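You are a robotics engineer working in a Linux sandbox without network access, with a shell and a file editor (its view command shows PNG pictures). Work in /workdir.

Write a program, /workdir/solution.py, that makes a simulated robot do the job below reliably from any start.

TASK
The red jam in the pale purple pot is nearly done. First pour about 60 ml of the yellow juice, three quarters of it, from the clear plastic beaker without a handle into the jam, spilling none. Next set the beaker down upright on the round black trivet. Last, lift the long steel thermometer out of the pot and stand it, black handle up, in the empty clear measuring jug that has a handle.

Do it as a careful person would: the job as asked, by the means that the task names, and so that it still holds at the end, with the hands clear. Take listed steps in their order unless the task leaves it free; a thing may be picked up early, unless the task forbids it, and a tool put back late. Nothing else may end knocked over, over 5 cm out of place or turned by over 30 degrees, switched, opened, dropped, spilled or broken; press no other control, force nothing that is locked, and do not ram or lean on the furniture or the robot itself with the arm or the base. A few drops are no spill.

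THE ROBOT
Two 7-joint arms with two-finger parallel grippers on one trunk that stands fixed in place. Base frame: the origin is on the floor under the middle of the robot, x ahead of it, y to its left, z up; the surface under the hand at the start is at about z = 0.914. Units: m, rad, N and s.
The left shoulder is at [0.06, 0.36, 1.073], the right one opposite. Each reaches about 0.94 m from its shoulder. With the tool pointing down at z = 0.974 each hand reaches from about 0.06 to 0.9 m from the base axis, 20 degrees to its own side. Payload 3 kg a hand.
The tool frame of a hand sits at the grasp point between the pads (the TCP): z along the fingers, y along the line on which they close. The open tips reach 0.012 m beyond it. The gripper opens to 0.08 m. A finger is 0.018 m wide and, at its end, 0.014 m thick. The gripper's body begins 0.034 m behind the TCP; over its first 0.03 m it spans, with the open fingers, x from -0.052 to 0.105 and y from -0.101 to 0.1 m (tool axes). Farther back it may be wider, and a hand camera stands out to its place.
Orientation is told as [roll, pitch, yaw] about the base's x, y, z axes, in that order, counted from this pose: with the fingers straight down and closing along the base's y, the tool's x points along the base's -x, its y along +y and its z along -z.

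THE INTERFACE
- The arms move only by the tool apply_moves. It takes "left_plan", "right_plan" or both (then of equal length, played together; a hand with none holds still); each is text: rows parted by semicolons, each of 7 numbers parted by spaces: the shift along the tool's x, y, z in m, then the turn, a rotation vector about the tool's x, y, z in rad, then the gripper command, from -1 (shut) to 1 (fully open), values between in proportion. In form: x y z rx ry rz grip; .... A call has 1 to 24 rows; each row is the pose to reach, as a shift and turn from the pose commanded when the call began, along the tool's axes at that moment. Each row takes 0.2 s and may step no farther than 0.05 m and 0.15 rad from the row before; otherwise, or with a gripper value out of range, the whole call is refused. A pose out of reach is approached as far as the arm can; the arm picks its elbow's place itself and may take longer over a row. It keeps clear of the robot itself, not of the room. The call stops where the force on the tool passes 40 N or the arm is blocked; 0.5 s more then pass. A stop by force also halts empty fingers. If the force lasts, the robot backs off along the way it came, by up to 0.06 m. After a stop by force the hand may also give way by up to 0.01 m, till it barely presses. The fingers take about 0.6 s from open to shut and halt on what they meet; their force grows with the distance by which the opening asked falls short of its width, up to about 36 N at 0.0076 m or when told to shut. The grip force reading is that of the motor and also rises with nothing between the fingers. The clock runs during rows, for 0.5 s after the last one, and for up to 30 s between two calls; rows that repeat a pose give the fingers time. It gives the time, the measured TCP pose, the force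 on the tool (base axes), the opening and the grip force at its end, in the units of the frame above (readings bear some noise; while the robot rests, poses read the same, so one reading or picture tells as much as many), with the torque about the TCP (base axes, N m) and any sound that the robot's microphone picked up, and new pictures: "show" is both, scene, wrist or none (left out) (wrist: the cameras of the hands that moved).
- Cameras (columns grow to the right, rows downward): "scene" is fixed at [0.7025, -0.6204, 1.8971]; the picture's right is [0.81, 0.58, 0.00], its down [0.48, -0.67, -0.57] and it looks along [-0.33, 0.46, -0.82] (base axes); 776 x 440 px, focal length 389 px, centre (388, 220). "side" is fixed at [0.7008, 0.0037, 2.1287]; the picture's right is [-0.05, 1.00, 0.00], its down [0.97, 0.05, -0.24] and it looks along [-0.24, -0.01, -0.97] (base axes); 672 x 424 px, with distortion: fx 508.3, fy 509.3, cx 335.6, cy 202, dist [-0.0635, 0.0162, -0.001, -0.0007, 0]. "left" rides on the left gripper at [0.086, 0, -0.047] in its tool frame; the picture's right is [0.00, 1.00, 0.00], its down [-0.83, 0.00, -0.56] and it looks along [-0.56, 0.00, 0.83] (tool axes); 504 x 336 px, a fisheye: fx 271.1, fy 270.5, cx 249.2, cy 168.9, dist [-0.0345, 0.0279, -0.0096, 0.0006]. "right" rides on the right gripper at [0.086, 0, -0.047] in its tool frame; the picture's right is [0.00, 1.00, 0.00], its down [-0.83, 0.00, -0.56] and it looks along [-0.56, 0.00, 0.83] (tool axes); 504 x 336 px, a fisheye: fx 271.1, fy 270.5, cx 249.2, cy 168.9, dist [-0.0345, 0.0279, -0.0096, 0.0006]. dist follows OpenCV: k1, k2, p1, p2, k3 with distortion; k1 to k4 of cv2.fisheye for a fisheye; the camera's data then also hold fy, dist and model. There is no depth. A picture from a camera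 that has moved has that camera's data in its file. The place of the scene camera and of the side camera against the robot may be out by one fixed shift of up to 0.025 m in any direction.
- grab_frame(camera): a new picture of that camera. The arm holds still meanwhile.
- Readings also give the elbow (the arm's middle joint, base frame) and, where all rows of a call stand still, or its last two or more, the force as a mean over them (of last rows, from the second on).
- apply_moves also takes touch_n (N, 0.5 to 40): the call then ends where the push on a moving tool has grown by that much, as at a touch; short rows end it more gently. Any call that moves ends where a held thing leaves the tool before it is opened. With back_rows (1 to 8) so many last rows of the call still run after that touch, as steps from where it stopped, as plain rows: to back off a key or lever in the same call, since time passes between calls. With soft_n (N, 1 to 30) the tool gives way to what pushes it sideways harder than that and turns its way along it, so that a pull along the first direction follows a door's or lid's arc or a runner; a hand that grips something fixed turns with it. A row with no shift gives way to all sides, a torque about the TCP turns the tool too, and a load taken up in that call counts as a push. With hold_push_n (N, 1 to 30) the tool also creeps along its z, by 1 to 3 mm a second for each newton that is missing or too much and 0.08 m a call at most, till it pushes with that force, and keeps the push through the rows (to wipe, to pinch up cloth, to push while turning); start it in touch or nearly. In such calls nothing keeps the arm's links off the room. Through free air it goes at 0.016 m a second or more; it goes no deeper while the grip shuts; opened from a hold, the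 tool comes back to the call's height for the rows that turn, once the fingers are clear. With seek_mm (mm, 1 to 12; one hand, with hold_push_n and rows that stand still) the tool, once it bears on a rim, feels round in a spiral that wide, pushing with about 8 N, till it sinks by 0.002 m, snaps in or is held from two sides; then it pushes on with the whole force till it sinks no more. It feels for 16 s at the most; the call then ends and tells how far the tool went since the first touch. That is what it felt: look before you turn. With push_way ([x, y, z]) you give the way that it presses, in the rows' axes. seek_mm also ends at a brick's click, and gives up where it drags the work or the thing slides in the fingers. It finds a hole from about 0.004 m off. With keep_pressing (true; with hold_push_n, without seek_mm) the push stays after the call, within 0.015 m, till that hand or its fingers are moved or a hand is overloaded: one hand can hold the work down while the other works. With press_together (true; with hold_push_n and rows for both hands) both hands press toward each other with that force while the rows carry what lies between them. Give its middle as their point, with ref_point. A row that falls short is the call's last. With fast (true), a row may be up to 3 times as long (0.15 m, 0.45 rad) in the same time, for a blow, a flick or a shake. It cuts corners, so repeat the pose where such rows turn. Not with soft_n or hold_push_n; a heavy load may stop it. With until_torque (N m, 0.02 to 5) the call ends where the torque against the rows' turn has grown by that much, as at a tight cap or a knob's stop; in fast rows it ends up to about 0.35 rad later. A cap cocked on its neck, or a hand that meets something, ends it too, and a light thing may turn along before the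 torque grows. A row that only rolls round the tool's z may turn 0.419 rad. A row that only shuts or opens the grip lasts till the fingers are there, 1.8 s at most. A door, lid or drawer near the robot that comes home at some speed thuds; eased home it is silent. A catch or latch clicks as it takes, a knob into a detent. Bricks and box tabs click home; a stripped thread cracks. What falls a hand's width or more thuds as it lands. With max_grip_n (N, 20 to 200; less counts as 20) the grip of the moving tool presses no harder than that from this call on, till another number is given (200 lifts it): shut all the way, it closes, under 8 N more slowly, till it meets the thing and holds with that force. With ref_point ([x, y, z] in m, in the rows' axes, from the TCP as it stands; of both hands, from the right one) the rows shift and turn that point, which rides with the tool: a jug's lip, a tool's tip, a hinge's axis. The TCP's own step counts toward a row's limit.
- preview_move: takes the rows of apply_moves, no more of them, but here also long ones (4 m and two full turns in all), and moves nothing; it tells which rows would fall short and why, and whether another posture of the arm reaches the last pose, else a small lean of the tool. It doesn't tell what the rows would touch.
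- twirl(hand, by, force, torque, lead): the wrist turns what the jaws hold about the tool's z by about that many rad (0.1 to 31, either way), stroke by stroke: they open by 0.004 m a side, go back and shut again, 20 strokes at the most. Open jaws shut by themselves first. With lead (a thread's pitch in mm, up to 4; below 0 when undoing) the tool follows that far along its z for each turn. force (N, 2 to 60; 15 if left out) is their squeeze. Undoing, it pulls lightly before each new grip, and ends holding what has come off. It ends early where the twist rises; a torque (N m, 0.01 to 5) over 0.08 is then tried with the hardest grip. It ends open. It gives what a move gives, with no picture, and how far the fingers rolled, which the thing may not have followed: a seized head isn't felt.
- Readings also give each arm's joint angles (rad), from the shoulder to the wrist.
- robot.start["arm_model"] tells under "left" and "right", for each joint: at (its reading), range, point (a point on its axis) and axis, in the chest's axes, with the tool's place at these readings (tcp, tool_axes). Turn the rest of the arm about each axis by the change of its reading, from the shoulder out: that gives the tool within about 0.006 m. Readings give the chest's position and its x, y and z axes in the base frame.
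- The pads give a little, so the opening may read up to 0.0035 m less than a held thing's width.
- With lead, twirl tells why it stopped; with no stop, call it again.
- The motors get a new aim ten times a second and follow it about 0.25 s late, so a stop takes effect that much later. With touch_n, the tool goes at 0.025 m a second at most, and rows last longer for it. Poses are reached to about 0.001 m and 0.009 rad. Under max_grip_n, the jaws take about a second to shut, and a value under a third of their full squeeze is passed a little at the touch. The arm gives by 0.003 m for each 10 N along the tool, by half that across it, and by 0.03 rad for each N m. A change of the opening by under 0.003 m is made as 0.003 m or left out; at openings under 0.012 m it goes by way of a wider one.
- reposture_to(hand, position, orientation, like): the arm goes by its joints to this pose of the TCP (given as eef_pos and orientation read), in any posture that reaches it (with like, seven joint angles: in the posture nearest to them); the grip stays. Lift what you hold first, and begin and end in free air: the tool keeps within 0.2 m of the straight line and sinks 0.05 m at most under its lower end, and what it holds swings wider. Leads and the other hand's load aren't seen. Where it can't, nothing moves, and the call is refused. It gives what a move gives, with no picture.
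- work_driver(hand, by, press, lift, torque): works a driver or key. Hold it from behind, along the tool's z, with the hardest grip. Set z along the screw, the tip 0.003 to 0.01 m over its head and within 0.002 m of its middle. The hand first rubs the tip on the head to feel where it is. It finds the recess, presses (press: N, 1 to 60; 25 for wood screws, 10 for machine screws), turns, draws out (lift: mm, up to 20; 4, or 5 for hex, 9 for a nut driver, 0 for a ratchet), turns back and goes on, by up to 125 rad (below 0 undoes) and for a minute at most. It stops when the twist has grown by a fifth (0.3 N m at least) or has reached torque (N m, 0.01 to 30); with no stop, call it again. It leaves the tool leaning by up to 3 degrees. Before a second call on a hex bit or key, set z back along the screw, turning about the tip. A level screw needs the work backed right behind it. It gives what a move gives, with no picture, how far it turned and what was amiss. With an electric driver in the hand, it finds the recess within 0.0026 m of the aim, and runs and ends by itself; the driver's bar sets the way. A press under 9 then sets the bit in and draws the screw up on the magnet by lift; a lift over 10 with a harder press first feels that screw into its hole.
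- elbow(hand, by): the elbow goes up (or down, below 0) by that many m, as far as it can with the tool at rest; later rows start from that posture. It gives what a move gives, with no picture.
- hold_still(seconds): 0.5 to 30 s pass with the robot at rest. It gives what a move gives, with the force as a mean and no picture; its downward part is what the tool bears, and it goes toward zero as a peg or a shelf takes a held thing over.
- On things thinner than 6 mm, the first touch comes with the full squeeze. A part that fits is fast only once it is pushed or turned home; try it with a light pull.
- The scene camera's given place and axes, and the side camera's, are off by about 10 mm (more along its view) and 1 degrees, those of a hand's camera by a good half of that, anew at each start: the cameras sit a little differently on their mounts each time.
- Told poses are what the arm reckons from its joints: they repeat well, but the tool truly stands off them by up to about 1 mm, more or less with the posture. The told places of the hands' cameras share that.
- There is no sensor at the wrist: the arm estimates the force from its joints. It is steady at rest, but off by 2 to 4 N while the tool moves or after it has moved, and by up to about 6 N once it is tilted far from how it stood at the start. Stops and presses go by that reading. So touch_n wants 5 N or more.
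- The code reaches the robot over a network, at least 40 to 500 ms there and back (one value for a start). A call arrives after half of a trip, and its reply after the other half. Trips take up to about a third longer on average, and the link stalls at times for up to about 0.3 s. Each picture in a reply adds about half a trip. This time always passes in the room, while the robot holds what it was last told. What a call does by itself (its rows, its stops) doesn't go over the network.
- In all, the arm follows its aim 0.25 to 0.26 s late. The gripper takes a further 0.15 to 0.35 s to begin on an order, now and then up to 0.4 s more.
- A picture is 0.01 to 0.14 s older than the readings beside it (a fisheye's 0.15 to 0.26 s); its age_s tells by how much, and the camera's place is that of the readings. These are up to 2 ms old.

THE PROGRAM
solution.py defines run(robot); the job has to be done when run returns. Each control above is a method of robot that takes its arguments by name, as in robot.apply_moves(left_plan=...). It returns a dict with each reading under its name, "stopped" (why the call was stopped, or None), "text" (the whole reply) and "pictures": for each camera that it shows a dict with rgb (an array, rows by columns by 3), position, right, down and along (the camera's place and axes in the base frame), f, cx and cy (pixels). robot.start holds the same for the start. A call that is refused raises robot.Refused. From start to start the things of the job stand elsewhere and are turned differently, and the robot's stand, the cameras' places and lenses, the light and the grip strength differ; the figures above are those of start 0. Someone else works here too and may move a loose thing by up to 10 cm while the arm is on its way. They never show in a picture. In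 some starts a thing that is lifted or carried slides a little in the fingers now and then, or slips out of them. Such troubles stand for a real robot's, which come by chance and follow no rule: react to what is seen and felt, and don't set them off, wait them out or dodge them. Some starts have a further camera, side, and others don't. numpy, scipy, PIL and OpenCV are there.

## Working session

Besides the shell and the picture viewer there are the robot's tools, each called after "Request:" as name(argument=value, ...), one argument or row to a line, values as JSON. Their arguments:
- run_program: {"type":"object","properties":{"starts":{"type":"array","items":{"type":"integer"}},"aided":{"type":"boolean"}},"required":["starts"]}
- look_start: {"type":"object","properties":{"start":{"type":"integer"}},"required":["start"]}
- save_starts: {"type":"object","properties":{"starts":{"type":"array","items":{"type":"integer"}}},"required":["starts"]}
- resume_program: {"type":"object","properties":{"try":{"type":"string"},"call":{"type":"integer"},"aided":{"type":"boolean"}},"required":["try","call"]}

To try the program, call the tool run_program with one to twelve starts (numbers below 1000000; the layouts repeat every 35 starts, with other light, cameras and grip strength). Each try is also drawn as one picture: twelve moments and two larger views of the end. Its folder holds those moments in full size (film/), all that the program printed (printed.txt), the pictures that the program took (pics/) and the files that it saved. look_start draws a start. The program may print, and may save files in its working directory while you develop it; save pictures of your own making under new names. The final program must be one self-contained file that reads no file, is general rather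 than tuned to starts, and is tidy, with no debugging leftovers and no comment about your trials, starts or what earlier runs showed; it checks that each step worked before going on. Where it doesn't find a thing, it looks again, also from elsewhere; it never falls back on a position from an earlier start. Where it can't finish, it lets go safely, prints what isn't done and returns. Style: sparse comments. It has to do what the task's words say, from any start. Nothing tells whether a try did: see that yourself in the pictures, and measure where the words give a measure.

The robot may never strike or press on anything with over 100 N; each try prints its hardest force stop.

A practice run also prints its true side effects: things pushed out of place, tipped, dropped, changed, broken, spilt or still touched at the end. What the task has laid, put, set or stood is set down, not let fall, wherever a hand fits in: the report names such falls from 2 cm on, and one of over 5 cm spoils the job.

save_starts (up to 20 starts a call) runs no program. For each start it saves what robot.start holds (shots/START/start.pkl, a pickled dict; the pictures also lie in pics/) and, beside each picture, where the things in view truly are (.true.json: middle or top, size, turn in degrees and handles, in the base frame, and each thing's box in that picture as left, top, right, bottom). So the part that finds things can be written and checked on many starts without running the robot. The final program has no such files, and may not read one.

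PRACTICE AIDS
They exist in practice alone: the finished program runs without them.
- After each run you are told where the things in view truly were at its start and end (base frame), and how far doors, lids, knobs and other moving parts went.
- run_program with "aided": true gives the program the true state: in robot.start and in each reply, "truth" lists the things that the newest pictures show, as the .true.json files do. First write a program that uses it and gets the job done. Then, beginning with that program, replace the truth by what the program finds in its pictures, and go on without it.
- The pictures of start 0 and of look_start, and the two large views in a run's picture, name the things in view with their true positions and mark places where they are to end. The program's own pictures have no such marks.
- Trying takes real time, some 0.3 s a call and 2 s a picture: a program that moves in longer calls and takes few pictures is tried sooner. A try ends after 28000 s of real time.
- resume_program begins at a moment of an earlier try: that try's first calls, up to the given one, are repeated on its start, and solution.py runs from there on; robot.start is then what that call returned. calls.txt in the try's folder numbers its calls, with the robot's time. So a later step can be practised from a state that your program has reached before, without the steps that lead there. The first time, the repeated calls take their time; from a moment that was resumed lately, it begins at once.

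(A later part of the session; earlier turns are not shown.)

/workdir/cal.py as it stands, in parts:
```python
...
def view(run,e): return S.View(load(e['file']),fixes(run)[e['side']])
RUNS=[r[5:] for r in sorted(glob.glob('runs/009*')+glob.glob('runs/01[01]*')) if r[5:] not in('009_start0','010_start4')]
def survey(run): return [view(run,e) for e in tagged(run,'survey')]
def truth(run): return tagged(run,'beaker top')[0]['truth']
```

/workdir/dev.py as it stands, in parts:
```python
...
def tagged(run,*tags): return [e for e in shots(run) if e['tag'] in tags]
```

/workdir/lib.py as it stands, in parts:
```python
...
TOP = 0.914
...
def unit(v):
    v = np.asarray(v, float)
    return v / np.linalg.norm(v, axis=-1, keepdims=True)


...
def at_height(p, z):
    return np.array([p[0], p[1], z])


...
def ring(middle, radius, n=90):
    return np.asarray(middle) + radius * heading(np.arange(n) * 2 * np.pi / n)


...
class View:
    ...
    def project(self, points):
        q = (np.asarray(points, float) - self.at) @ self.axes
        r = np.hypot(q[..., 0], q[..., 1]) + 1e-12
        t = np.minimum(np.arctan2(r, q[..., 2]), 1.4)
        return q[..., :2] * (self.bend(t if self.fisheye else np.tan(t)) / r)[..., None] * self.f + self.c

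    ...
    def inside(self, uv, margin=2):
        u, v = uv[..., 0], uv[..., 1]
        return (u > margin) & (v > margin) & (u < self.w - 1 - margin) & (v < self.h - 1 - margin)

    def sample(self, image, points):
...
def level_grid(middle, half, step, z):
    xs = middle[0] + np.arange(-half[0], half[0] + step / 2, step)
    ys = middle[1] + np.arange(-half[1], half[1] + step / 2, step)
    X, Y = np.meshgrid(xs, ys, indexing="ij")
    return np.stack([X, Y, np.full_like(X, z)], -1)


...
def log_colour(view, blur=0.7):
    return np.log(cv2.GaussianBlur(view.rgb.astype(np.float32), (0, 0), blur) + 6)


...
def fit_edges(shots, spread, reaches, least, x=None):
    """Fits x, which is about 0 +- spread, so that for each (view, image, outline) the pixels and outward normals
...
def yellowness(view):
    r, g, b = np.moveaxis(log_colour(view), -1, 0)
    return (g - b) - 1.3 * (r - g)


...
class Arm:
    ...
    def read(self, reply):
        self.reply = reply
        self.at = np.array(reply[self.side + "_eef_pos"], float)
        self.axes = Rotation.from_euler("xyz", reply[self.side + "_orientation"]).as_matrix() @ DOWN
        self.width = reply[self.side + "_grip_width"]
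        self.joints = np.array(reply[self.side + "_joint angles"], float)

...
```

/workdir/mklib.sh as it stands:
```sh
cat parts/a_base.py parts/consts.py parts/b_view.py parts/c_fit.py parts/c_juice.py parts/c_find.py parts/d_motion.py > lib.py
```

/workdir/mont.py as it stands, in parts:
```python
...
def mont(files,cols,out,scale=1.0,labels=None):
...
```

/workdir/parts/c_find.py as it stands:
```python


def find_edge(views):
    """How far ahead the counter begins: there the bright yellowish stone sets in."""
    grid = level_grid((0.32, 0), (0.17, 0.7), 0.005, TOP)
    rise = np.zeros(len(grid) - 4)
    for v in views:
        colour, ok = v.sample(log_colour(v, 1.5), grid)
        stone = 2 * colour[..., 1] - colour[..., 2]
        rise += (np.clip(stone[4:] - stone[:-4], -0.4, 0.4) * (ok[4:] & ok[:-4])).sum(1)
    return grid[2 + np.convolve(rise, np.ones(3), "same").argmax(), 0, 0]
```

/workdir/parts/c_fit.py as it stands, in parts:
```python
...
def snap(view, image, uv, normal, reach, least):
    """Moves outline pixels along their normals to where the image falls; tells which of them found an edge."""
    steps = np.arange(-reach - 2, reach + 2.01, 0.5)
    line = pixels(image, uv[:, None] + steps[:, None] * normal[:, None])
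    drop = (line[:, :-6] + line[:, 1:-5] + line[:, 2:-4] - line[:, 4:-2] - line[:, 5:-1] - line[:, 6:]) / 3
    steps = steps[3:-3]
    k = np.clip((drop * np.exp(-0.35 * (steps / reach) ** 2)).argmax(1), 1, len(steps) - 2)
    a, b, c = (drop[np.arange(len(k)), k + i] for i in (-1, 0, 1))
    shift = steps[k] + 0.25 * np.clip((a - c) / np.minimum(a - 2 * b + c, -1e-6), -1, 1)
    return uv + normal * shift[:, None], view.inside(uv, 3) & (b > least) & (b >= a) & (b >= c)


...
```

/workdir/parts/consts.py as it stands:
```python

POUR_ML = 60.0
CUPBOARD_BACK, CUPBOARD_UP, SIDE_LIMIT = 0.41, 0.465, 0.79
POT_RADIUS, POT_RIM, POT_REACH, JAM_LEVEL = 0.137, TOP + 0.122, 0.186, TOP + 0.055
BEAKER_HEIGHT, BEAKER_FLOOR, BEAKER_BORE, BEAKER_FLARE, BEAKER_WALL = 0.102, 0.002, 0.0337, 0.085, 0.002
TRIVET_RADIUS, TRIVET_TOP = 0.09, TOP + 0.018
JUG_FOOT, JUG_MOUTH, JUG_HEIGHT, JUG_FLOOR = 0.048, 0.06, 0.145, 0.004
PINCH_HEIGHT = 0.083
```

View /workdir/v/a.png

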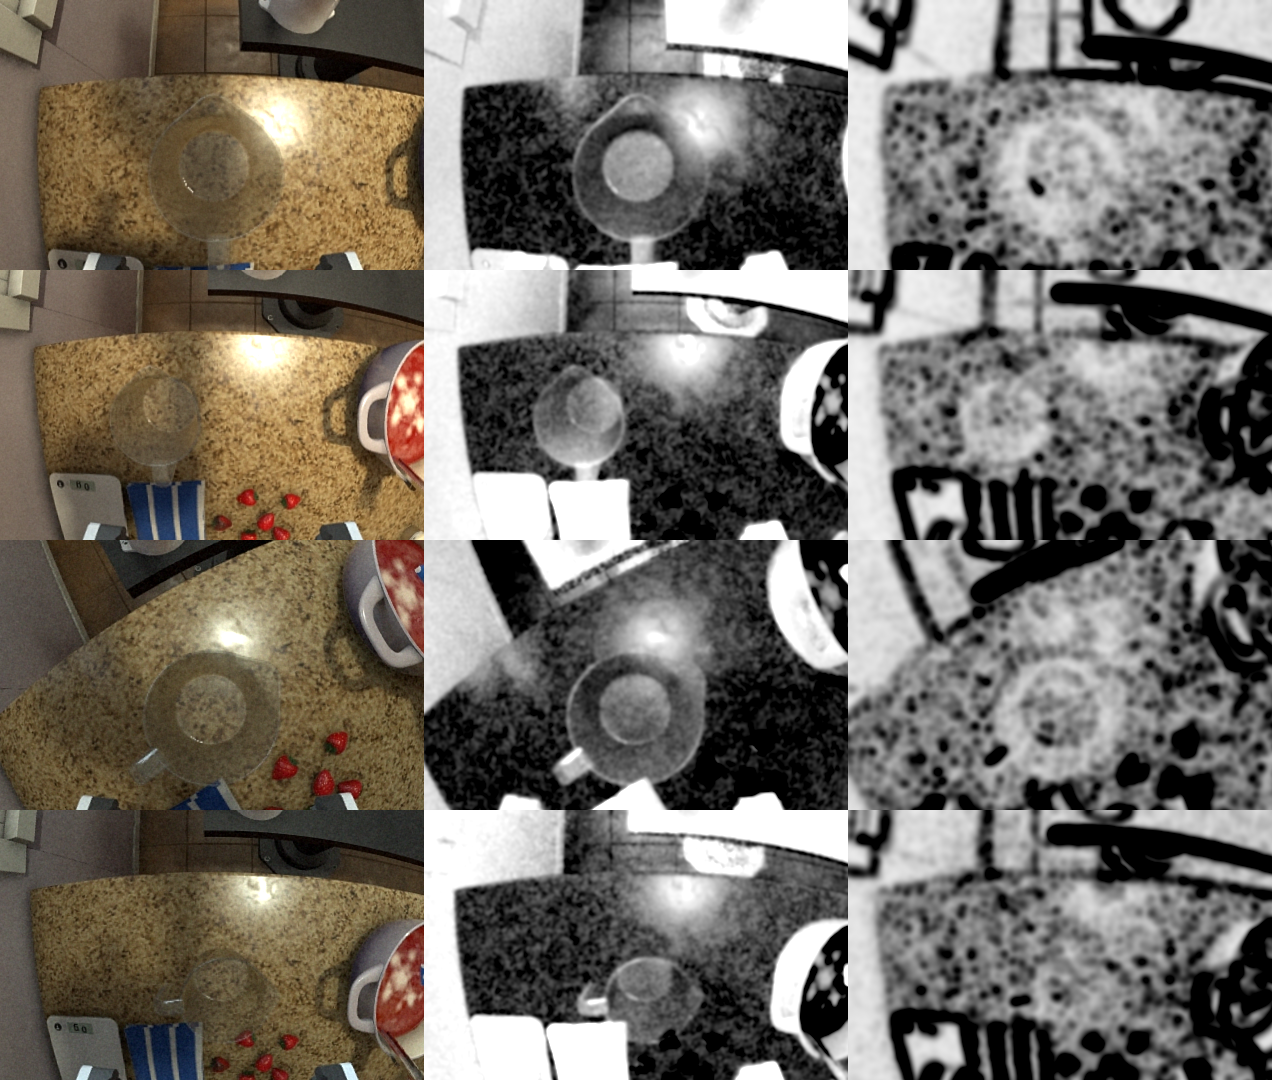

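```bash
cd /workdir && cat >> parts/c_find.py <<'E'


def greyness(view):
    r, g, b = np.moveaxis(log_colour(view, 1.0), -1, 0)
    return b - r


def blueness(view):
    return log_colour(view)[..., 2]


def redness(view):
    r, g, b = np.moveaxis(log_colour(view), -1, 0)
    return r - g


def circle_votes(view, image, grid, radius, faint, lowest):
    """For each middle on a level grid: how much of the circle round it is an edge where the image falls outward."""
    step = grid[1, 0, 0] - grid[0, 0, 0]
    value, ok = view.sample(image, grid)
    slope = np.gradient(cv2.GaussianBlur(value, (0, 0), 0.7))
    weight = (ok & (view.project(grid)[..., 1] < lowest)) / np.sqrt(slope[0] ** 2 + slope[1] ** 2 + faint ** 2)
    n = int(radius / step) + 3
    out = np.mgrid[-n:n + 1, -n:n + 1] * step
    r = np.hypot(*out) + 1e-9
    band = np.exp(-0.5 * ((r - radius) / (0.6 * step)) ** 2)
    return -sum(cv2.filter2D(s * weight, -1, o / r * band / band.sum(), borderType=cv2.BORDER_CONSTANT) for s, o in zip(slope, out))


def find_round(views, circles, middle, half, lowest=246, step=0.003):
    """Finds a round thing within half of middle; circles are its (image, radius, height, faint edge).
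    Gives its place on the counter and how strongly the best views agree."""
    border = max(c[1] for c in circles) + 0.01
    votes = []
    for v in views:
        grids = [level_grid(middle, np.add(half, border), step, c[2]) for c in circles]
        votes.append(np.mean([circle_votes(v, c[0](v), g, c[1], c[3], lowest) for c, g in zip(circles, grids)], 0))
    votes = np.sort(votes, 0)[-3:].mean(0)
    votes[(np.abs(grids[0][..., :2] - middle[:2]) > half).any(-1)] = -1
    best = np.unravel_index(votes.argmax(), votes.shape)
    place = at_height(grids[0][best], TOP)

    def outline(radius, z):
        def pixels_and_normals(v, x):
            uv, outside = (v.project(ring(at_height(place[:2] + x, z), radius + d)) for d in (0, 0.001))
            normal = unit(np.roll(uv, 1, 0) - np.roll(uv, -1, 0) + 1e-9)[:, ::-1] * [1, -1]
            return uv, normal * np.sign(np.sum(normal * (outside - uv), 1))[:, None]
        return pixels_and_normals

    shots = [(v, c[0](v), outline(c[1], c[2])) for v in views for c in circles]
    shift, _ = fit_edges(shots, [0.004, 0.004], (3, 2), 0.04)
    find_round.votes = votes; find_round.grid = grids[0]; find_round.coarse = place
    return place + np.r_[shift, 0], votes[best]
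E
sh mklib.sh; cat > t17.py <<'E'
from cal import *
T=S.TOP
C={'jam pot':[(S.blueness,.137,1.036,.03),(S.redness,.125,.97,.03)],
 'trivet':[(S.greyness,.09,.930,.04),(S.darkness,.09,.930,.04)],
 'measuring beaker':[(S.yellowness,.0355,.938,.03)],
 'measuring jug':[(S.greyness,.06,1.059,.02),(S.greyness,.046,.918,.02)]}
for run in RUNS:
    V=survey(run); tr=truth(run); edge=S.find_edge(V); s=run[4:].ljust(9)+'%.2f'%edge
    for n,c in C.items():
        t=tr[n]; p=np.array(t.get('top',t['centre']))
        t0=time.time()
        q,sc=S.find_round(V,c,np.array([edge+.19,0,T]),(.19,.72))
        vo=S.find_round.votes.copy(); vo[np.linalg.norm(S.find_round.grid[...,:2]-q[:2],axis=-1)<.04]=-1
        s+=' | %5.1f %5.1f %.2f/%.2f'%(*(q-p)[:2]*1000,sc,vo.max())
    print(s,round(time.time()-t0,1))
E
python t17.py
```

```text
start18  0.29 |  -0.7   1.4 0.61/0.15 |   0.4   1.6 0.77/0.24 |  -2.1   4.2 0.72/0.51 |   0.6   0.6 0.46/0.39 0.4
start6   0.29 |  -0.5   0.8 0.65/0.14 |   0.2  -0.7 0.91/0.25 |   1.7  -2.6 0.79/0.46 | 164.9 -29.8 0.36/0.34 0.4
start0   0.34 |  -0.5   0.4 0.62/0.15 |   0.0  -1.7 0.92/0.18 |  -0.4   4.4 0.81/0.53 |  -0.2  -0.0 0.34/0.29 0.4
start1   0.29 |  -0.2  -1.2 0.62/0.19 |   0.5  -1.4 0.89/0.24 |   1.2   2.6 0.82/0.53 |   0.8  -1.1 0.47/0.40 0.4
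start12  0.34 |  -2.6   0.5 0.67/0.13 |  -0.1   0.7 0.79/0.20 |   3.9   0.8 0.73/0.53 |  -1.3   0.1 0.37/0.32 0.4
start13  0.29 |  -1.0  -0.4 0.57/0.24 |   0.1  -0.3 0.90/0.24 |  -1.3  -1.6 0.85/0.54 |   0.2  -2.2 0.42/0.37 0.4
start2   0.24 |  -0.8   0.8 0.62/0.15 |   0.5   0.2 0.80/0.26 |   0.2   5.7 0.77/0.54 | 252.4   0.7 0.38/0.32 0.4
start3   0.24 |  -0.6   0.9 0.52/0.16 |   0.6  -0.4 0.82/0.24 |   0.1   4.3 0.85/0.40 | 142.3 -35.4 0.39/0.34 0.4
start5   0.29 |  -1.0  -0.0 0.63/0.13 |   1.5  -1.6 0.90/0.24 |   0.2   3.4 0.83/0.49 |  -1.1   1.3 0.46/0.36 0.4
start109 0.34 |   0.5   0.8 0.61/0.14 |   2.4   0.7 0.92/0.19 |   4.9   1.7 0.70/0.53 |   1.3   0.8 0.44/0.30 0.4
start112 0.29 |  -1.2   1.7 0.59/0.20 |   0.3   1.6 0.90/0.26 |   4.4   4.6 0.78/0.61 |   1.7   3.7 0.43/0.37 0.4
start113 0.29 |  -0.9  -0.3 0.62/0.15 |  -0.6  -0.2 0.88/0.23 |  -1.6   0.1 0.79/0.52 | 136.3 -144.6 0.35/0.35 0.4
start114 0.29 |  -1.3  -0.5 0.70/0.14 |  -0.3  -1.5 0.91/0.21 |  -1.7   0.1 0.83/0.52 |   0.7  -0.4 0.38/0.37 0.4
start115 0.29 |  -0.6   0.9 0.56/0.15 |   0.5   0.8 0.90/0.24 |   0.6   2.3 0.67/0.41 |  -0.2   1.5 0.39/0.35 0.4
start116 0.24 |   0.6  -0.8 0.59/0.16 |   0.3  -1.4 0.88/0.27 |   0.1   5.0 0.77/0.56 |   2.4   0.5 0.46/0.38 0.4
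start119 0.29 |  -1.1  -2.0 0.63/0.17 |  -0.3  -2.7 0.91/0.27 |   0.3  -5.0 0.78/0.52 | 270.0 -74.7 0.36/0.33 0.4
start120 0.29 |  -1.4   0.9 0.66/0.15 |  -0.2   0.3 0.87/0.25 |  -0.8   5.4 0.80/0.53 | 225.3  -1.7 0.37/0.33 0.4
start121 0.34 |  -1.4  -0.0 0.66/0.14 |  -0.4   0.2 0.93/0.23 |  -2.9   3.2 0.76/0.54 |   0.0  -0.4 0.36/0.29 0.4
start122 0.29 |  -1.5  -0.2 0.59/0.21 |  -2.1  -1.2 0.91/0.24 |  -1.8  -2.0 0.80/0.63 |   1.4  -0.1 0.46/0.35 0.4
```

```bash
cd /workdir && python - <<'E'
s=open('parts/c_find.py').read()
s=s.replace('''def blueness(view):''','''def haze(view):
    """Greyness where the counter shows, bare or through clear plastic; not a number on and beside all else."""
    grey = greyness(view)
    counter, ok = view.sample(grey, level_grid((0.52, 0), (0.14, 0.75), 0.01, TOP))
    extra = cv2.GaussianBlur(grey, (0, 0), 1.5) - np.percentile(counter[ok], 35) if ok.any() else grey
    solid = cv2.morphologyEx(((extra > 0.52) | (extra < -0.3)).astype(np.uint8), cv2.MORPH_OPEN, np.ones((4, 4)))
    return np.where(cv2.dilate(solid, np.ones((9, 9))), np.float32(np.nan), grey)


def blueness(view):''')
s=s.replace('''    slope = np.gradient(cv2.GaussianBlur(value, (0, 0), 0.7))
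''','''    slope = np.nan_to_num(np.gradient(cv2.GaussianBlur(value, (3, 3), 0.7)))
''')
s=s.replace('''    votes = []
    for v in views:
        grids = [level_grid(middle, np.add(half, border), step, c[2]) for c in circles]
        votes.append(np.mean([circle_votes(v, c[0](v), g, c[1], c[3], lowest) for c, g in zip(circles, grids)], 0))
''','''    grids = [level_grid(middle, np.add(half, border), step, c[2]) for c in circles]
    images = [[c[0](v) for c in circles] for v in views]
    votes = [np.mean([circle_votes(v, image, grid, c[1], c[3], lowest) for image, grid, c in zip(row, grids, circles)], 0)
             for v, row in zip(views, images)]
''')
s=s.replace("shots = [(v, c[0](v), outline(c[1], c[2])) for v in views for c in circles]","shots = [(v, image, outline(c[1], c[2])) for v, row in zip(views, images) for image, c in zip(row, circles)]")
open('parts/c_find.py','w').write(s)
s=open('parts/c_fit.py').read()
s=s.replace("    steps = steps[3:-3]\n","    steps, drop = steps[3:-3], np.nan_to_num(drop)\n")
open('parts/c_fit.py','w').write(s)
E
sh mklib.sh; cat > t18.py <<'E'
from cal import *
T=S.TOP
# calibrate circles: radius & height from all views
def calib(name,fn,r,z,tags,pos=None,dz=.004):
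    sh=[]
    for run in RUNS:
        for e in tagged(run,*tags):
            t=e['truth'][name] if e['tag']!='survey' else truth(run)[name]
            p=np.array(t.get('top',t.get('centre')))
            v=view(run,e)
            if not v.inside(v.project(S.at_height(p,z)),20): continue
            def o(v,x,p=p):
                uv,out=(v.project(S.ring(S.at_height(p,z+x[1]),r+x[0]+d,40)) for d in(0,.001))
                n=S.unit(np.roll(uv,1,0)-np.roll(uv,-1,0)+1e-9)[:,::-1]*[1,-1]
                return uv,n*np.sign(np.sum(n*(out-uv),1))[:,None]
            sh.append((v,fn(v),o))
    x,share=S.fit_edges(sh,[.004,dz],(5,3,2),.04)
    print(name,fn.__name__,tags,np.round(x+[r,z],4),round(np.mean(share),2),len(sh))
calib('jam pot',S.blueness,.137,1.036,('survey',))
calib('jam pot',S.redness,.125,.97,('survey',))
calib('trivet',S.greyness,.09,.93,('survey',))
calib('trivet',S.darkness,.09,.93,('survey',))
calib('measuring beaker',S.yellowness,.0355,.935,('survey',))
calib('measuring beaker',S.yellowness,.0355,.935,('beaker top',))
calib('measuring beaker',S.greyness,.043,1.016,('beaker top',),dz=1e-5)
calib('measuring beaker',S.greyness,.043,1.016,('survey',))
calib('measuring jug',S.haze,.06,1.059,('survey','jug top'))
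calib('measuring jug',S.haze,.046,.918,('survey','jug top'))
E
python t18.py; sed -i 's/(S.greyness,.06,1.059,.02),(S.greyness,.046,.918,.02)/(S.haze,.06,1.059,.02),(S.haze,.046,.918,.02)/' t17.py; python t17.py | cut -c1-14,87-
```

```text
jam pot blueness ('survey',) [0.1377 1.0354] 0.51 88
jam pot redness ('survey',) [0.1234 0.9564] 0.29 110
trivet greyness ('survey',) [0.0889 0.9284] 0.6 81
trivet darkness ('survey',) [0.0904 0.9279] 0.65 81
measuring beaker yellowness ('survey',) [0.035 0.94 ] 0.25 107
measuring beaker yellowness ('beaker top',) [0.0366 0.9255] 0.42 19
measuring beaker greyness ('beaker top',) [0.0453 1.016 ] 0.28 19
measuring beaker greyness ('survey',) [0.0471 1.0162] 0.43 96
measuring jug haze ('survey', 'jug top') [0.061 1.058] 0.32 83
measuring jug haze ('survey', 'jug top') [0.0489 0.9203] 0.36 94
start18  0.29 |   0.6   0.6 0.46/0.34 0.5
start6   0.29 |  -0.1   0.8 0.34/0.28 0.4
start0   0.34 |  -0.6   0.0 0.34/0.29 0.4
start1   0.29 |   0.8  -1.1 0.47/0.29 0.4
start12  0.34 |  -1.6  -0.1 0.36/0.24 0.4
start13  0.29 |   0.3  -2.2 0.40/0.25 0.4
start2   0.24 |  26.9 170.8 0.27/0.26 0.4
start3   0.24 |  -0.3   1.8 0.37/0.29 0.4
start5   0.29 |  -1.1   1.3 0.46/0.28 0.4
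start109 0.34 |   1.3   0.8 0.44/0.24 0.4
start112 0.29 |   1.7   3.7 0.43/0.27 0.4
start113 0.29 |  -0.9  -0.6 0.36/0.27 0.4
start114 0.29 |   0.7  -0.4 0.38/0.29 0.4
start115 0.29 |  -0.2   1.5 0.36/0.29 0.5
start116 0.24 |   2.4   0.5 0.46/0.33 0.4
start119 0.29 |   2.4   2.1 0.30/0.28 0.4
start120 0.29 |   0.1   2.2 0.30/0.29 0.4
start121 0.34 |  -0.6  -0.3 0.37/0.26 0.4
start122 0.29 |   1.6  -0.1 0.43/0.28 0.4
```

```bash
cd /workdir && cat > t19.py <<'E'
from cal import *
ims=[]
def sh(a,lo,hi): return cv2.cvtColor(np.clip((np.nan_to_num(a,nan=lo)-lo)/(hi-lo)*255,0,255).astype(np.uint8),cv2.COLOR_GRAY2BGR)
for run in sys.argv[1:]:
    V=survey(run); edge=S.find_edge(V)
    for v in V[2:6]:
        h=S.haze(v); m=np.nanmedian(h)
        ims.append(sh(h,m-.2,m+.4)[:250:,40:464])
    q,sc=S.find_round(V,[(S.haze,.061,1.058,.02),(S.haze,.0489,.920,.02)],np.array([edge+.19,0,S.TOP]),(.19,.72))
    print(q,sc,truth(run)['measuring jug']['top'])
    ims.append(sh(S.find_round.votes,0,.45)[:,:424]); ims.append(V[5].rgb[:250,40:464,::-1].copy())
mont(ims,3,'v/a.png')
E
python t19.py 010_start2 011_start120
```

```text
[ 0.31086906 -0.60323606  0.914     ] 0.33597744 [0.311, -0.604, 0.918]
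[ 0.38470283 -0.59968097  0.914     ] 0.38573018 [0.385, -0.601, 0.918]
```

View /workdir/v/a.png

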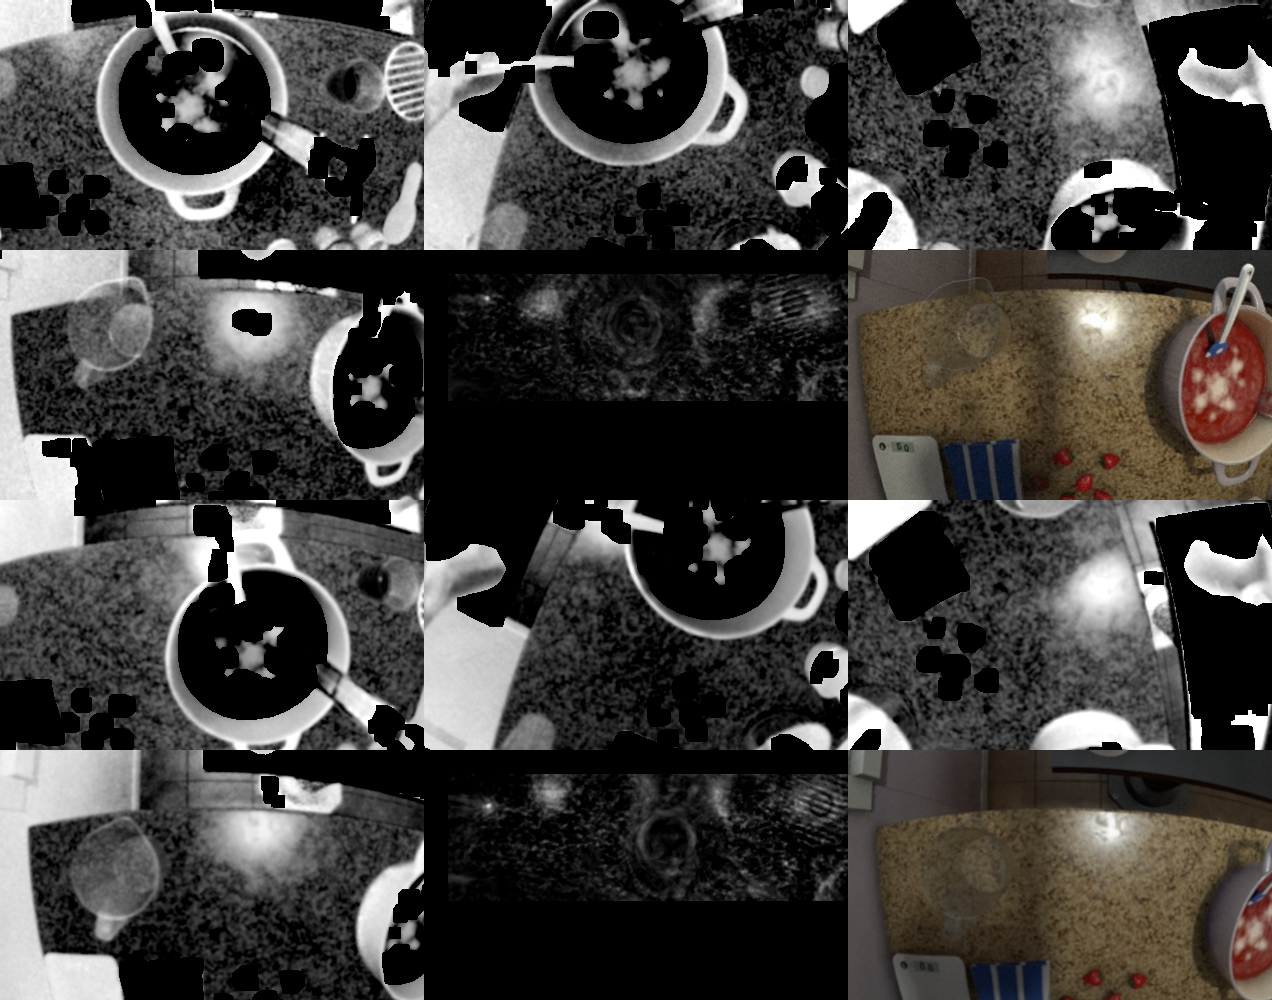

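```bash
cd /workdir && python - <<'E'
s=open('parts/c_find.py').read()
s=s.replace('''    return -sum(cv2.filter2D(s * weight, -1, o / r * band / band.sum(), borderType=cv2.BORDER_CONSTANT) for s, o in zip(slope, out))
''','''    votes = -sum(cv2.filter2D(s * weight, -1, o / r * band / band.sum(), borderType=cv2.BORDER_CONSTANT) for s, o in zip(slope, out))
    return votes - np.maximum(cv2.GaussianBlur(votes, (0, 0), 0.02 / step), 0)
''')
open('parts/c_find.py','w').write(s)
E
sh mklib.sh; cat > t17.py <<'E'
from cal import *
T=S.TOP
C={'jam pot':[(S.blueness,.1377,1.0354,.03),(S.redness,.1234,.9564,.03)],
 'trivet':[(S.greyness,.089,.9284,.04),(S.darkness,.0904,.928,.04)],
 'measuring beaker':[(S.yellowness,.035,.938,.03),(S.haze,.0455,1.016,.02)],
 'measuring jug':[(S.haze,.061,1.058,.02),(S.haze,.0489,.920,.02)]}
if __name__=='__main__':
  for run in RUNS:
    V=survey(run); tr=truth(run); edge=S.find_edge(V); s=run[4:].ljust(9)+'%.2f'%edge
    for n,c in C.items():
        t=tr[n]; p=np.array(t.get('top',t['centre']))
        t0=time.time()
        q,sc=S.find_round(V,c,np.array([edge+.19,0,T]),(.19,.72))
        vo=S.find_round.votes.copy(); vo[np.linalg.norm(S.find_round.grid[...,:2]-q[:2],axis=-1)<.04]=-1
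        s+=' | %4.1f %4.1f %.2f/%.2f'%(*(q-p)[:2]*1000,sc,vo.max())
    print(s)
E
python t17.py
cat > t20.py <<'E'
from cal import *
ims=[]
def sh(a,lo,hi): return cv2.cvtColor(np.clip((np.nan_to_num(a,nan=lo)-lo)/(hi-lo)*255,0,255).astype(np.uint8),cv2.COLOR_GRAY2BGR)
run=sys.argv[1]
for tag in ('beaker top','beaker pre','beaker at','beaker placed'):
    v=view(run,tagged(run,tag)[0])
    h=S.greyness(v); m=np.nanmedian(h); y=S.yellowness(v); my=np.median(y)
    ims+=[np.clip(v.rgb[...,::-1]*1.3,0,255).astype(np.uint8),sh(h,m-.3,m+.4),sh(y,my-.3,my+.7)]
mont([i[:,50:454] for i in ims],3,'v/a.png')
E
python t20.py 011_start114
```

```text
start18  0.29 |  0.2  1.0 0.57/0.10 |  0.3  1.8 0.55/0.15 | -2.1  0.5 0.32/0.20 |  0.9  0.5 0.44/0.22
start6   0.29 | -0.3  0.7 0.57/0.11 |  0.3 -0.1 0.72/0.17 |  0.4  0.1 0.47/0.20 |  1.6  0.4 0.34/0.20
start0   0.34 | -0.1  0.6 0.57/0.10 |  0.6 -1.2 0.73/0.12 | -1.0  1.3 0.48/0.23 |  0.7  0.5 0.35/0.20
start1   0.29 | -0.2 -0.9 0.53/0.12 |  0.4 -1.3 0.68/0.16 |  0.2 -2.7 0.54/0.20 |  0.9 -0.4 0.47/0.19
start12  0.34 | -1.6  0.7 0.60/0.10 |  0.2  1.4 0.63/0.14 |  1.9  1.9 0.45/0.21 | -0.9  0.7 0.41/0.22
start13  0.29 | -0.8 -0.2 0.51/0.12 |  0.5  0.1 0.67/0.14 | -1.2 -1.6 0.47/0.23 | -1.2 -0.1 0.38/0.24
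start2   0.24 | -0.5  0.9 0.54/0.12 |  0.8  0.6 0.64/0.16 | -0.6  2.4 0.44/0.23 | -0.1  0.8 0.27/0.21
start3   0.24 | -0.6  1.7 0.46/0.13 |  0.6  0.7 0.65/0.15 | -0.7  0.6 0.46/0.22 | -0.0  2.0 0.43/0.20
start5   0.29 | -0.7  0.1 0.57/0.10 |  1.5 -0.9 0.69/0.19 | -1.1 -2.6 0.45/0.19 | -0.3  0.5 0.49/0.22
start109 0.34 |  0.8  0.8 0.55/0.13 |  2.8  0.9 0.73/0.15 |  2.6  1.7 0.38/0.22 |  0.5  1.0 0.42/0.22
start112 0.29 | -0.7  2.3 0.54/0.15 |  0.4  2.3 0.65/0.14 | -0.9  4.1 0.49/0.22 |  0.1  2.2 0.47/0.21
start113 0.29 | -1.2  0.1 0.54/0.11 | -0.8  0.8 0.63/0.14 | -2.8 -0.1 0.51/0.20 |  0.1  0.0 0.38/0.24
start114 0.29 | -0.9 -0.8 0.63/0.12 | -0.4 -0.6 0.71/0.16 | -3.0 -0.4 0.53/0.21 |  0.2 -1.0 0.43/0.23
start115 0.29 | -0.2  0.7 0.49/0.11 |  0.4  1.3 0.67/0.15 |  0.3  0.5 0.46/0.19 | -0.9  0.2 0.23/0.17
start116 0.24 |  0.5 -0.8 0.54/0.13 |  0.1 -0.9 0.67/0.18 | -0.8 -2.7 0.43/0.23 |  1.5  0.2 0.47/0.21
start119 0.29 | -1.2 -2.0 0.54/0.11 | -0.3 -2.5 0.71/0.16 | -0.7 -2.3 0.51/0.22 |  0.7 -0.6 0.39/0.18
start120 0.29 | -1.4  0.9 0.59/0.11 | -0.3  0.5 0.67/0.15 | -1.5 -0.2 0.48/0.19 | -0.3  1.3 0.30/0.24
start121 0.34 | -0.9  0.2 0.60/0.11 | -0.1  0.2 0.68/0.13 | -2.4  0.9 0.47/0.20 | -0.2  0.0 0.36/0.22
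start122 0.29 | -0.7 -0.5 0.52/0.12 | -2.1 -0.5 0.71/0.17 | -2.1 -0.7 0.53/0.26 |  0.1 -0.7 0.38/0.19
```

View /workdir/v/a.png

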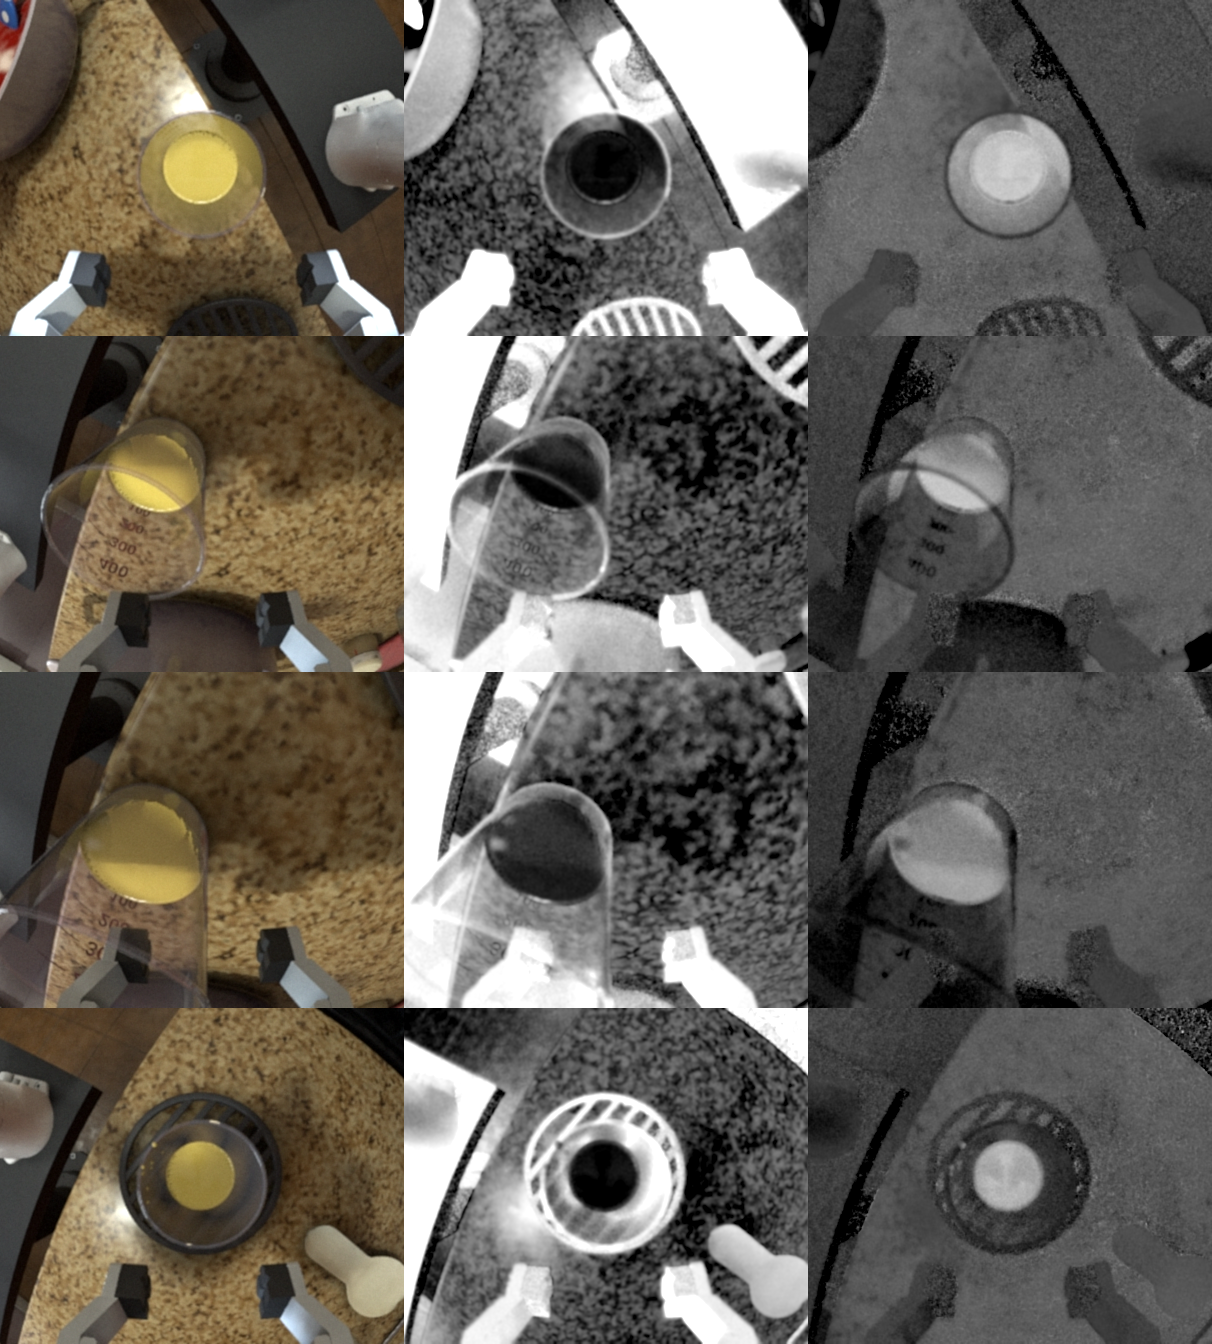

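```bash
cd /workdir && cat > t18b.py <<'E'
exec(open('t18.py').read().split("calib('jam pot'")[0])
neg=lambda v:-S.greyness(v)
for tags in (('beaker top',),('beaker pre',),('beaker at',)):
    calib('measuring beaker',S.yellowness,.0355,.9373,tags,dz=1e-5 if tags[0]=='beaker top' else .004)
    calib('measuring beaker',S.greyness,.045,1.016,tags,dz=1e-5)
    calib('measuring beaker',neg,.041,1.016,tags,dz=1e-5)
E
python t18b.py
cat > t21.py <<'E'
from t17 import *
neg=lambda v:-S.greyness(v)
B=[(S.yellowness,.0355,.9373,.03),(S.greyness,.045,1.016,.02),(neg,.0415,1.016,.02)]
B2=[(S.yellowness,.034,.9415,.03),(S.greyness,.045,1.034,.02),(neg,.0415,1.034,.02)]
cases=[('measuring beaker',B,'beaker top',246),('measuring beaker',B,'beaker pre',330),('measuring beaker',B,'beaker at',330),('measuring beaker',B2,'beaker placed',246)]
if sys.argv[1]=='2': cases=[('trivet',C['trivet'],'over trivet',330),('jam pot',C['jam pot'],'tilt45',330),('measuring jug',C['measuring jug'],'jug top',246),('measuring jug',C['measuring jug'],'over jug',330)]
for run in RUNS:
    s=run[4:].ljust(9)
    for n,c,tag,low in cases:
        es=tagged(run,tag)
        if not es: s+=' | '+' '*19; continue
        e=es[0]; t=e['truth'][n]; p=np.array(t.get('top',t.get('centre')))
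        q,sc=S.find_round([view(run,e)],c,S.at_height(p,T),(.12,.12),low)
        vo=S.find_round.votes.copy(); vo[np.linalg.norm(S.find_round.grid[...,:2]-q[:2],axis=-1)<.025]=-1
        s+=' | %4.1f %4.1f %.2f/%.2f'%(*(q-p)[:2]*1000,sc,vo.max())
    print(s)
E
python t21.py 1; python t21.py 2
```

```text
measuring beaker yellowness ('beaker top',) [0.0354 0.9373] 0.34 19
measuring beaker greyness ('beaker top',) [0.0455 1.016 ] 0.27 19
measuring beaker <lambda> ('beaker top',) [0.0418 1.016 ] 0.32 19
measuring beaker yellowness ('beaker pre',) [0.0357 0.938 ] 0.25 19
measuring beaker greyness ('beaker pre',) [0.0453 1.016 ] 0.22 19
measuring beaker <lambda> ('beaker pre',) [0.0414 1.016 ] 0.21 19
measuring beaker yellowness ('beaker at',) [0.0357 0.9377] 0.25 19
measuring beaker greyness ('beaker at',) [0.0452 1.016 ] 0.09 7
measuring beaker <lambda> ('beaker at',) [0.0412 1.016 ] 0.1 7
start18   | -0.9  2.0 0.37/0.10 | -0.9  1.9 0.48/0.13 | -0.7 -0.1 0.28/0.13 | -0.3 -0.8 0.44/0.11
start6    | -0.8 -0.3 0.41/0.11 | -0.4 -0.3 0.45/0.11 | -0.6  2.0 0.28/0.08 |  1.1 -0.5 0.47/0.10
start0    | -0.0 -0.5 0.39/0.12 | -0.4 -0.0 0.48/0.16 | -0.4 -0.6 0.32/0.09 | -118.0 -118.0 0.00/0.00
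start1    | -0.4 -1.1 0.38/0.12 | -0.7 -0.7 0.47/0.19 | -0.4 -1.4 0.32/0.10 | -0.9 -2.3 0.12/0.11
start12   | -0.7  0.1 0.42/0.11 | -0.7  2.1 0.35/0.10 | -0.9  2.1 0.25/0.09 | -0.1  0.2 0.16/0.14
start13   | -0.2 -0.0 0.41/0.12 | -0.2  1.9 0.43/0.10 |  0.0 -0.7 0.27/0.14 |  1.7 -3.5 0.20/0.14
start2    | -0.6 -0.1 0.43/0.13 | -0.2  1.9 0.46/0.11 | -0.7  1.7 0.34/0.09 |  1.5 -0.4 0.21/0.15
start3    | -0.0 -0.0 0.45/0.13 | -0.1 -0.8 0.28/0.13 | -0.4 -0.9 0.31/0.10 |  0.1 -0.3 0.27/0.15
start5    |  1.4 -0.9 0.38/0.13 |  1.9 -1.1 0.46/0.12 |  1.8 -1.1 0.30/0.14 | -88.7 -85.0 0.10/0.10
start109  |  0.3  0.2 0.41/0.09 |  1.1  1.4 0.30/0.12 |  1.9  2.3 0.23/0.10 |  1.6 -0.2 0.49/0.10
start112  | -1.1  2.0 0.38/0.12 | -0.9  2.2 0.42/0.23 | -0.8  2.2 0.30/0.10 |  1.6 -0.7 0.40/0.12
start113  | -1.2 -0.2 0.42/0.12 | -1.3 -0.7 0.28/0.15 | -0.8 -0.5 0.22/0.10 |  1.0 -0.8 0.44/0.12
start114  | -0.8 -0.4 0.37/0.10 | -0.8 -1.4 0.37/0.13 | -4.5 -0.8 0.25/0.11 | -1.0 -0.4 0.49/0.12
start115  | -0.5  1.8 0.37/0.11 | -1.1  1.9 0.30/0.19 | -1.0  1.9 0.29/0.10 | -0.2  1.4 0.46/0.11
start116  | -1.0 -1.6 0.44/0.10 | -1.0 -1.4 0.37/0.22 | -1.2 -1.3 0.32/0.13 |                    
start119  | -0.9 -3.2 0.40/0.13 | -0.9 -1.9 0.38/0.27 | -1.0 -1.2 0.32/0.09 | -0.9 -3.6 0.45/0.13
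start120  | -0.8  0.2 0.41/0.11 | -0.4  1.9 0.45/0.11 | -0.8  2.4 0.28/0.10 | -0.1 -0.8 0.50/0.12
start121  | -0.7  0.3 0.41/0.11 | -1.2  1.6 0.43/0.11 | -0.8  1.6 0.35/0.12 | -0.2 -0.6 0.49/0.11
start122  | -3.0 -0.3 0.42/0.10 | -1.2 -0.1 0.40/0.13 | -1.7 -0.4 0.32/0.08 | -1.2 -0.8 0.42/0.12
start18   |  0.9  0.5 0.49/0.12 |  0.8 -2.3 0.15/0.10 |  1.1  0.8 0.63/0.23 | 50.2 68.4 0.22/0.20
start6    |  0.9  0.2 0.53/0.12 |  1.2  0.7 0.17/0.13 |  2.3  0.4 0.61/0.18 |  1.2  0.8 0.30/0.19
start0    |  0.9 -2.0 0.72/0.14 | -0.9 -1.0 0.20/0.15 |  0.4  1.4 0.59/0.23 | 22.5 88.7 0.09/0.06
start1    |  0.6 -1.9 0.61/0.12 | -0.4 -0.0 0.30/0.10 |  1.2 -0.2 0.61/0.23 |  2.8 -68.4 0.17/0.17
start12   | -0.6  1.4 0.60/0.15 | -0.1  1.0 0.27/0.14 | -0.3  1.3 0.52/0.23 | -20.5 -49.2 0.12/0.11
start13   |  0.8 -0.3 0.65/0.10 |  0.5  1.9 0.25/0.11 | -0.5  0.8 0.66/0.17 | -1.0  1.4 0.33/0.24
start2    |  1.7  0.1 0.53/0.11 | -0.3 -0.7 0.28/0.11 |  0.5  1.4 0.57/0.22 | -22.7 -9.4 0.11/0.11
start3    |  1.2  0.6 0.65/0.14 | -0.1  1.9 0.24/0.11 |  1.0  2.0 0.59/0.20 | -103.6 -45.4 0.19/0.17
start5    |  1.8 -0.7 0.60/0.10 |  3.4 -0.8 0.26/0.10 |  0.3  0.9 0.65/0.23 | -48.1 -68.1 0.08/0.07
start109  |  2.9  0.8 0.54/0.12 |  5.6 -0.4 0.17/0.11 |  0.7  1.7 0.65/0.19 |  0.0  1.4 0.27/0.19
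start112  |  1.2  2.3 0.56/0.14 |  3.0  0.1 0.19/0.11 | -0.1  2.3 0.60/0.25 | -2.1  2.5 0.37/0.15
start113  | -0.2  0.8 0.37/0.13 | -0.6 -0.5 0.17/0.10 |  0.3  0.3 0.54/0.22 | -1.2  0.0 0.25/0.18
start114  | -0.6 -0.4 0.60/0.15 | -0.5 -0.8 0.23/0.14 |  0.5 -0.4 0.63/0.26 | 54.1 22.0 0.21/0.15
start115  |  1.1  1.5 0.54/0.12 | -2.2  2.8 0.22/0.12 | -0.0  0.7 0.58/0.20 | -1.3  1.2 0.19/0.19
start116  |                     |                     |                     |                    
start119  |  0.1 -1.6 0.57/0.11 | -0.5 -2.2 0.22/0.09 |  0.6 -0.9 0.64/0.21 |  0.2 -0.7 0.36/0.24
start120  |  0.9  0.0 0.36/0.13 | -0.9  0.7 0.18/0.11 | -0.4  1.8 0.62/0.24 | 68.3 93.3 0.19/0.11
start121  | -0.1  0.4 0.56/0.09 | -1.5  1.1 0.21/0.10 |  0.1  0.4 0.62/0.23 | -0.8 -0.6 0.28/0.22
start122  | -1.0 -0.8 0.56/0.13 |  2.4 -0.0 0.18/0.12 |  0.7  0.1 0.59/0.17 | -0.6 -0.4 0.28/0.20
```

```bash
cd /workdir && cat > t22.py <<'E'
from cal import *
ims=[]
for run in ('011_start114','010_start5','011_start120'):
  for tag in sys.argv[1:]:
    v=view(run,tagged(run,tag)[0]); ims.append(np.clip(v.rgb[...,::-1]*1.3,0,255).astype(np.uint8))
mont(ims,3,'v/a.png')
E
python t22.py 'handle pre' 'handle out' 'over jug'
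```

```text
(no output)
```

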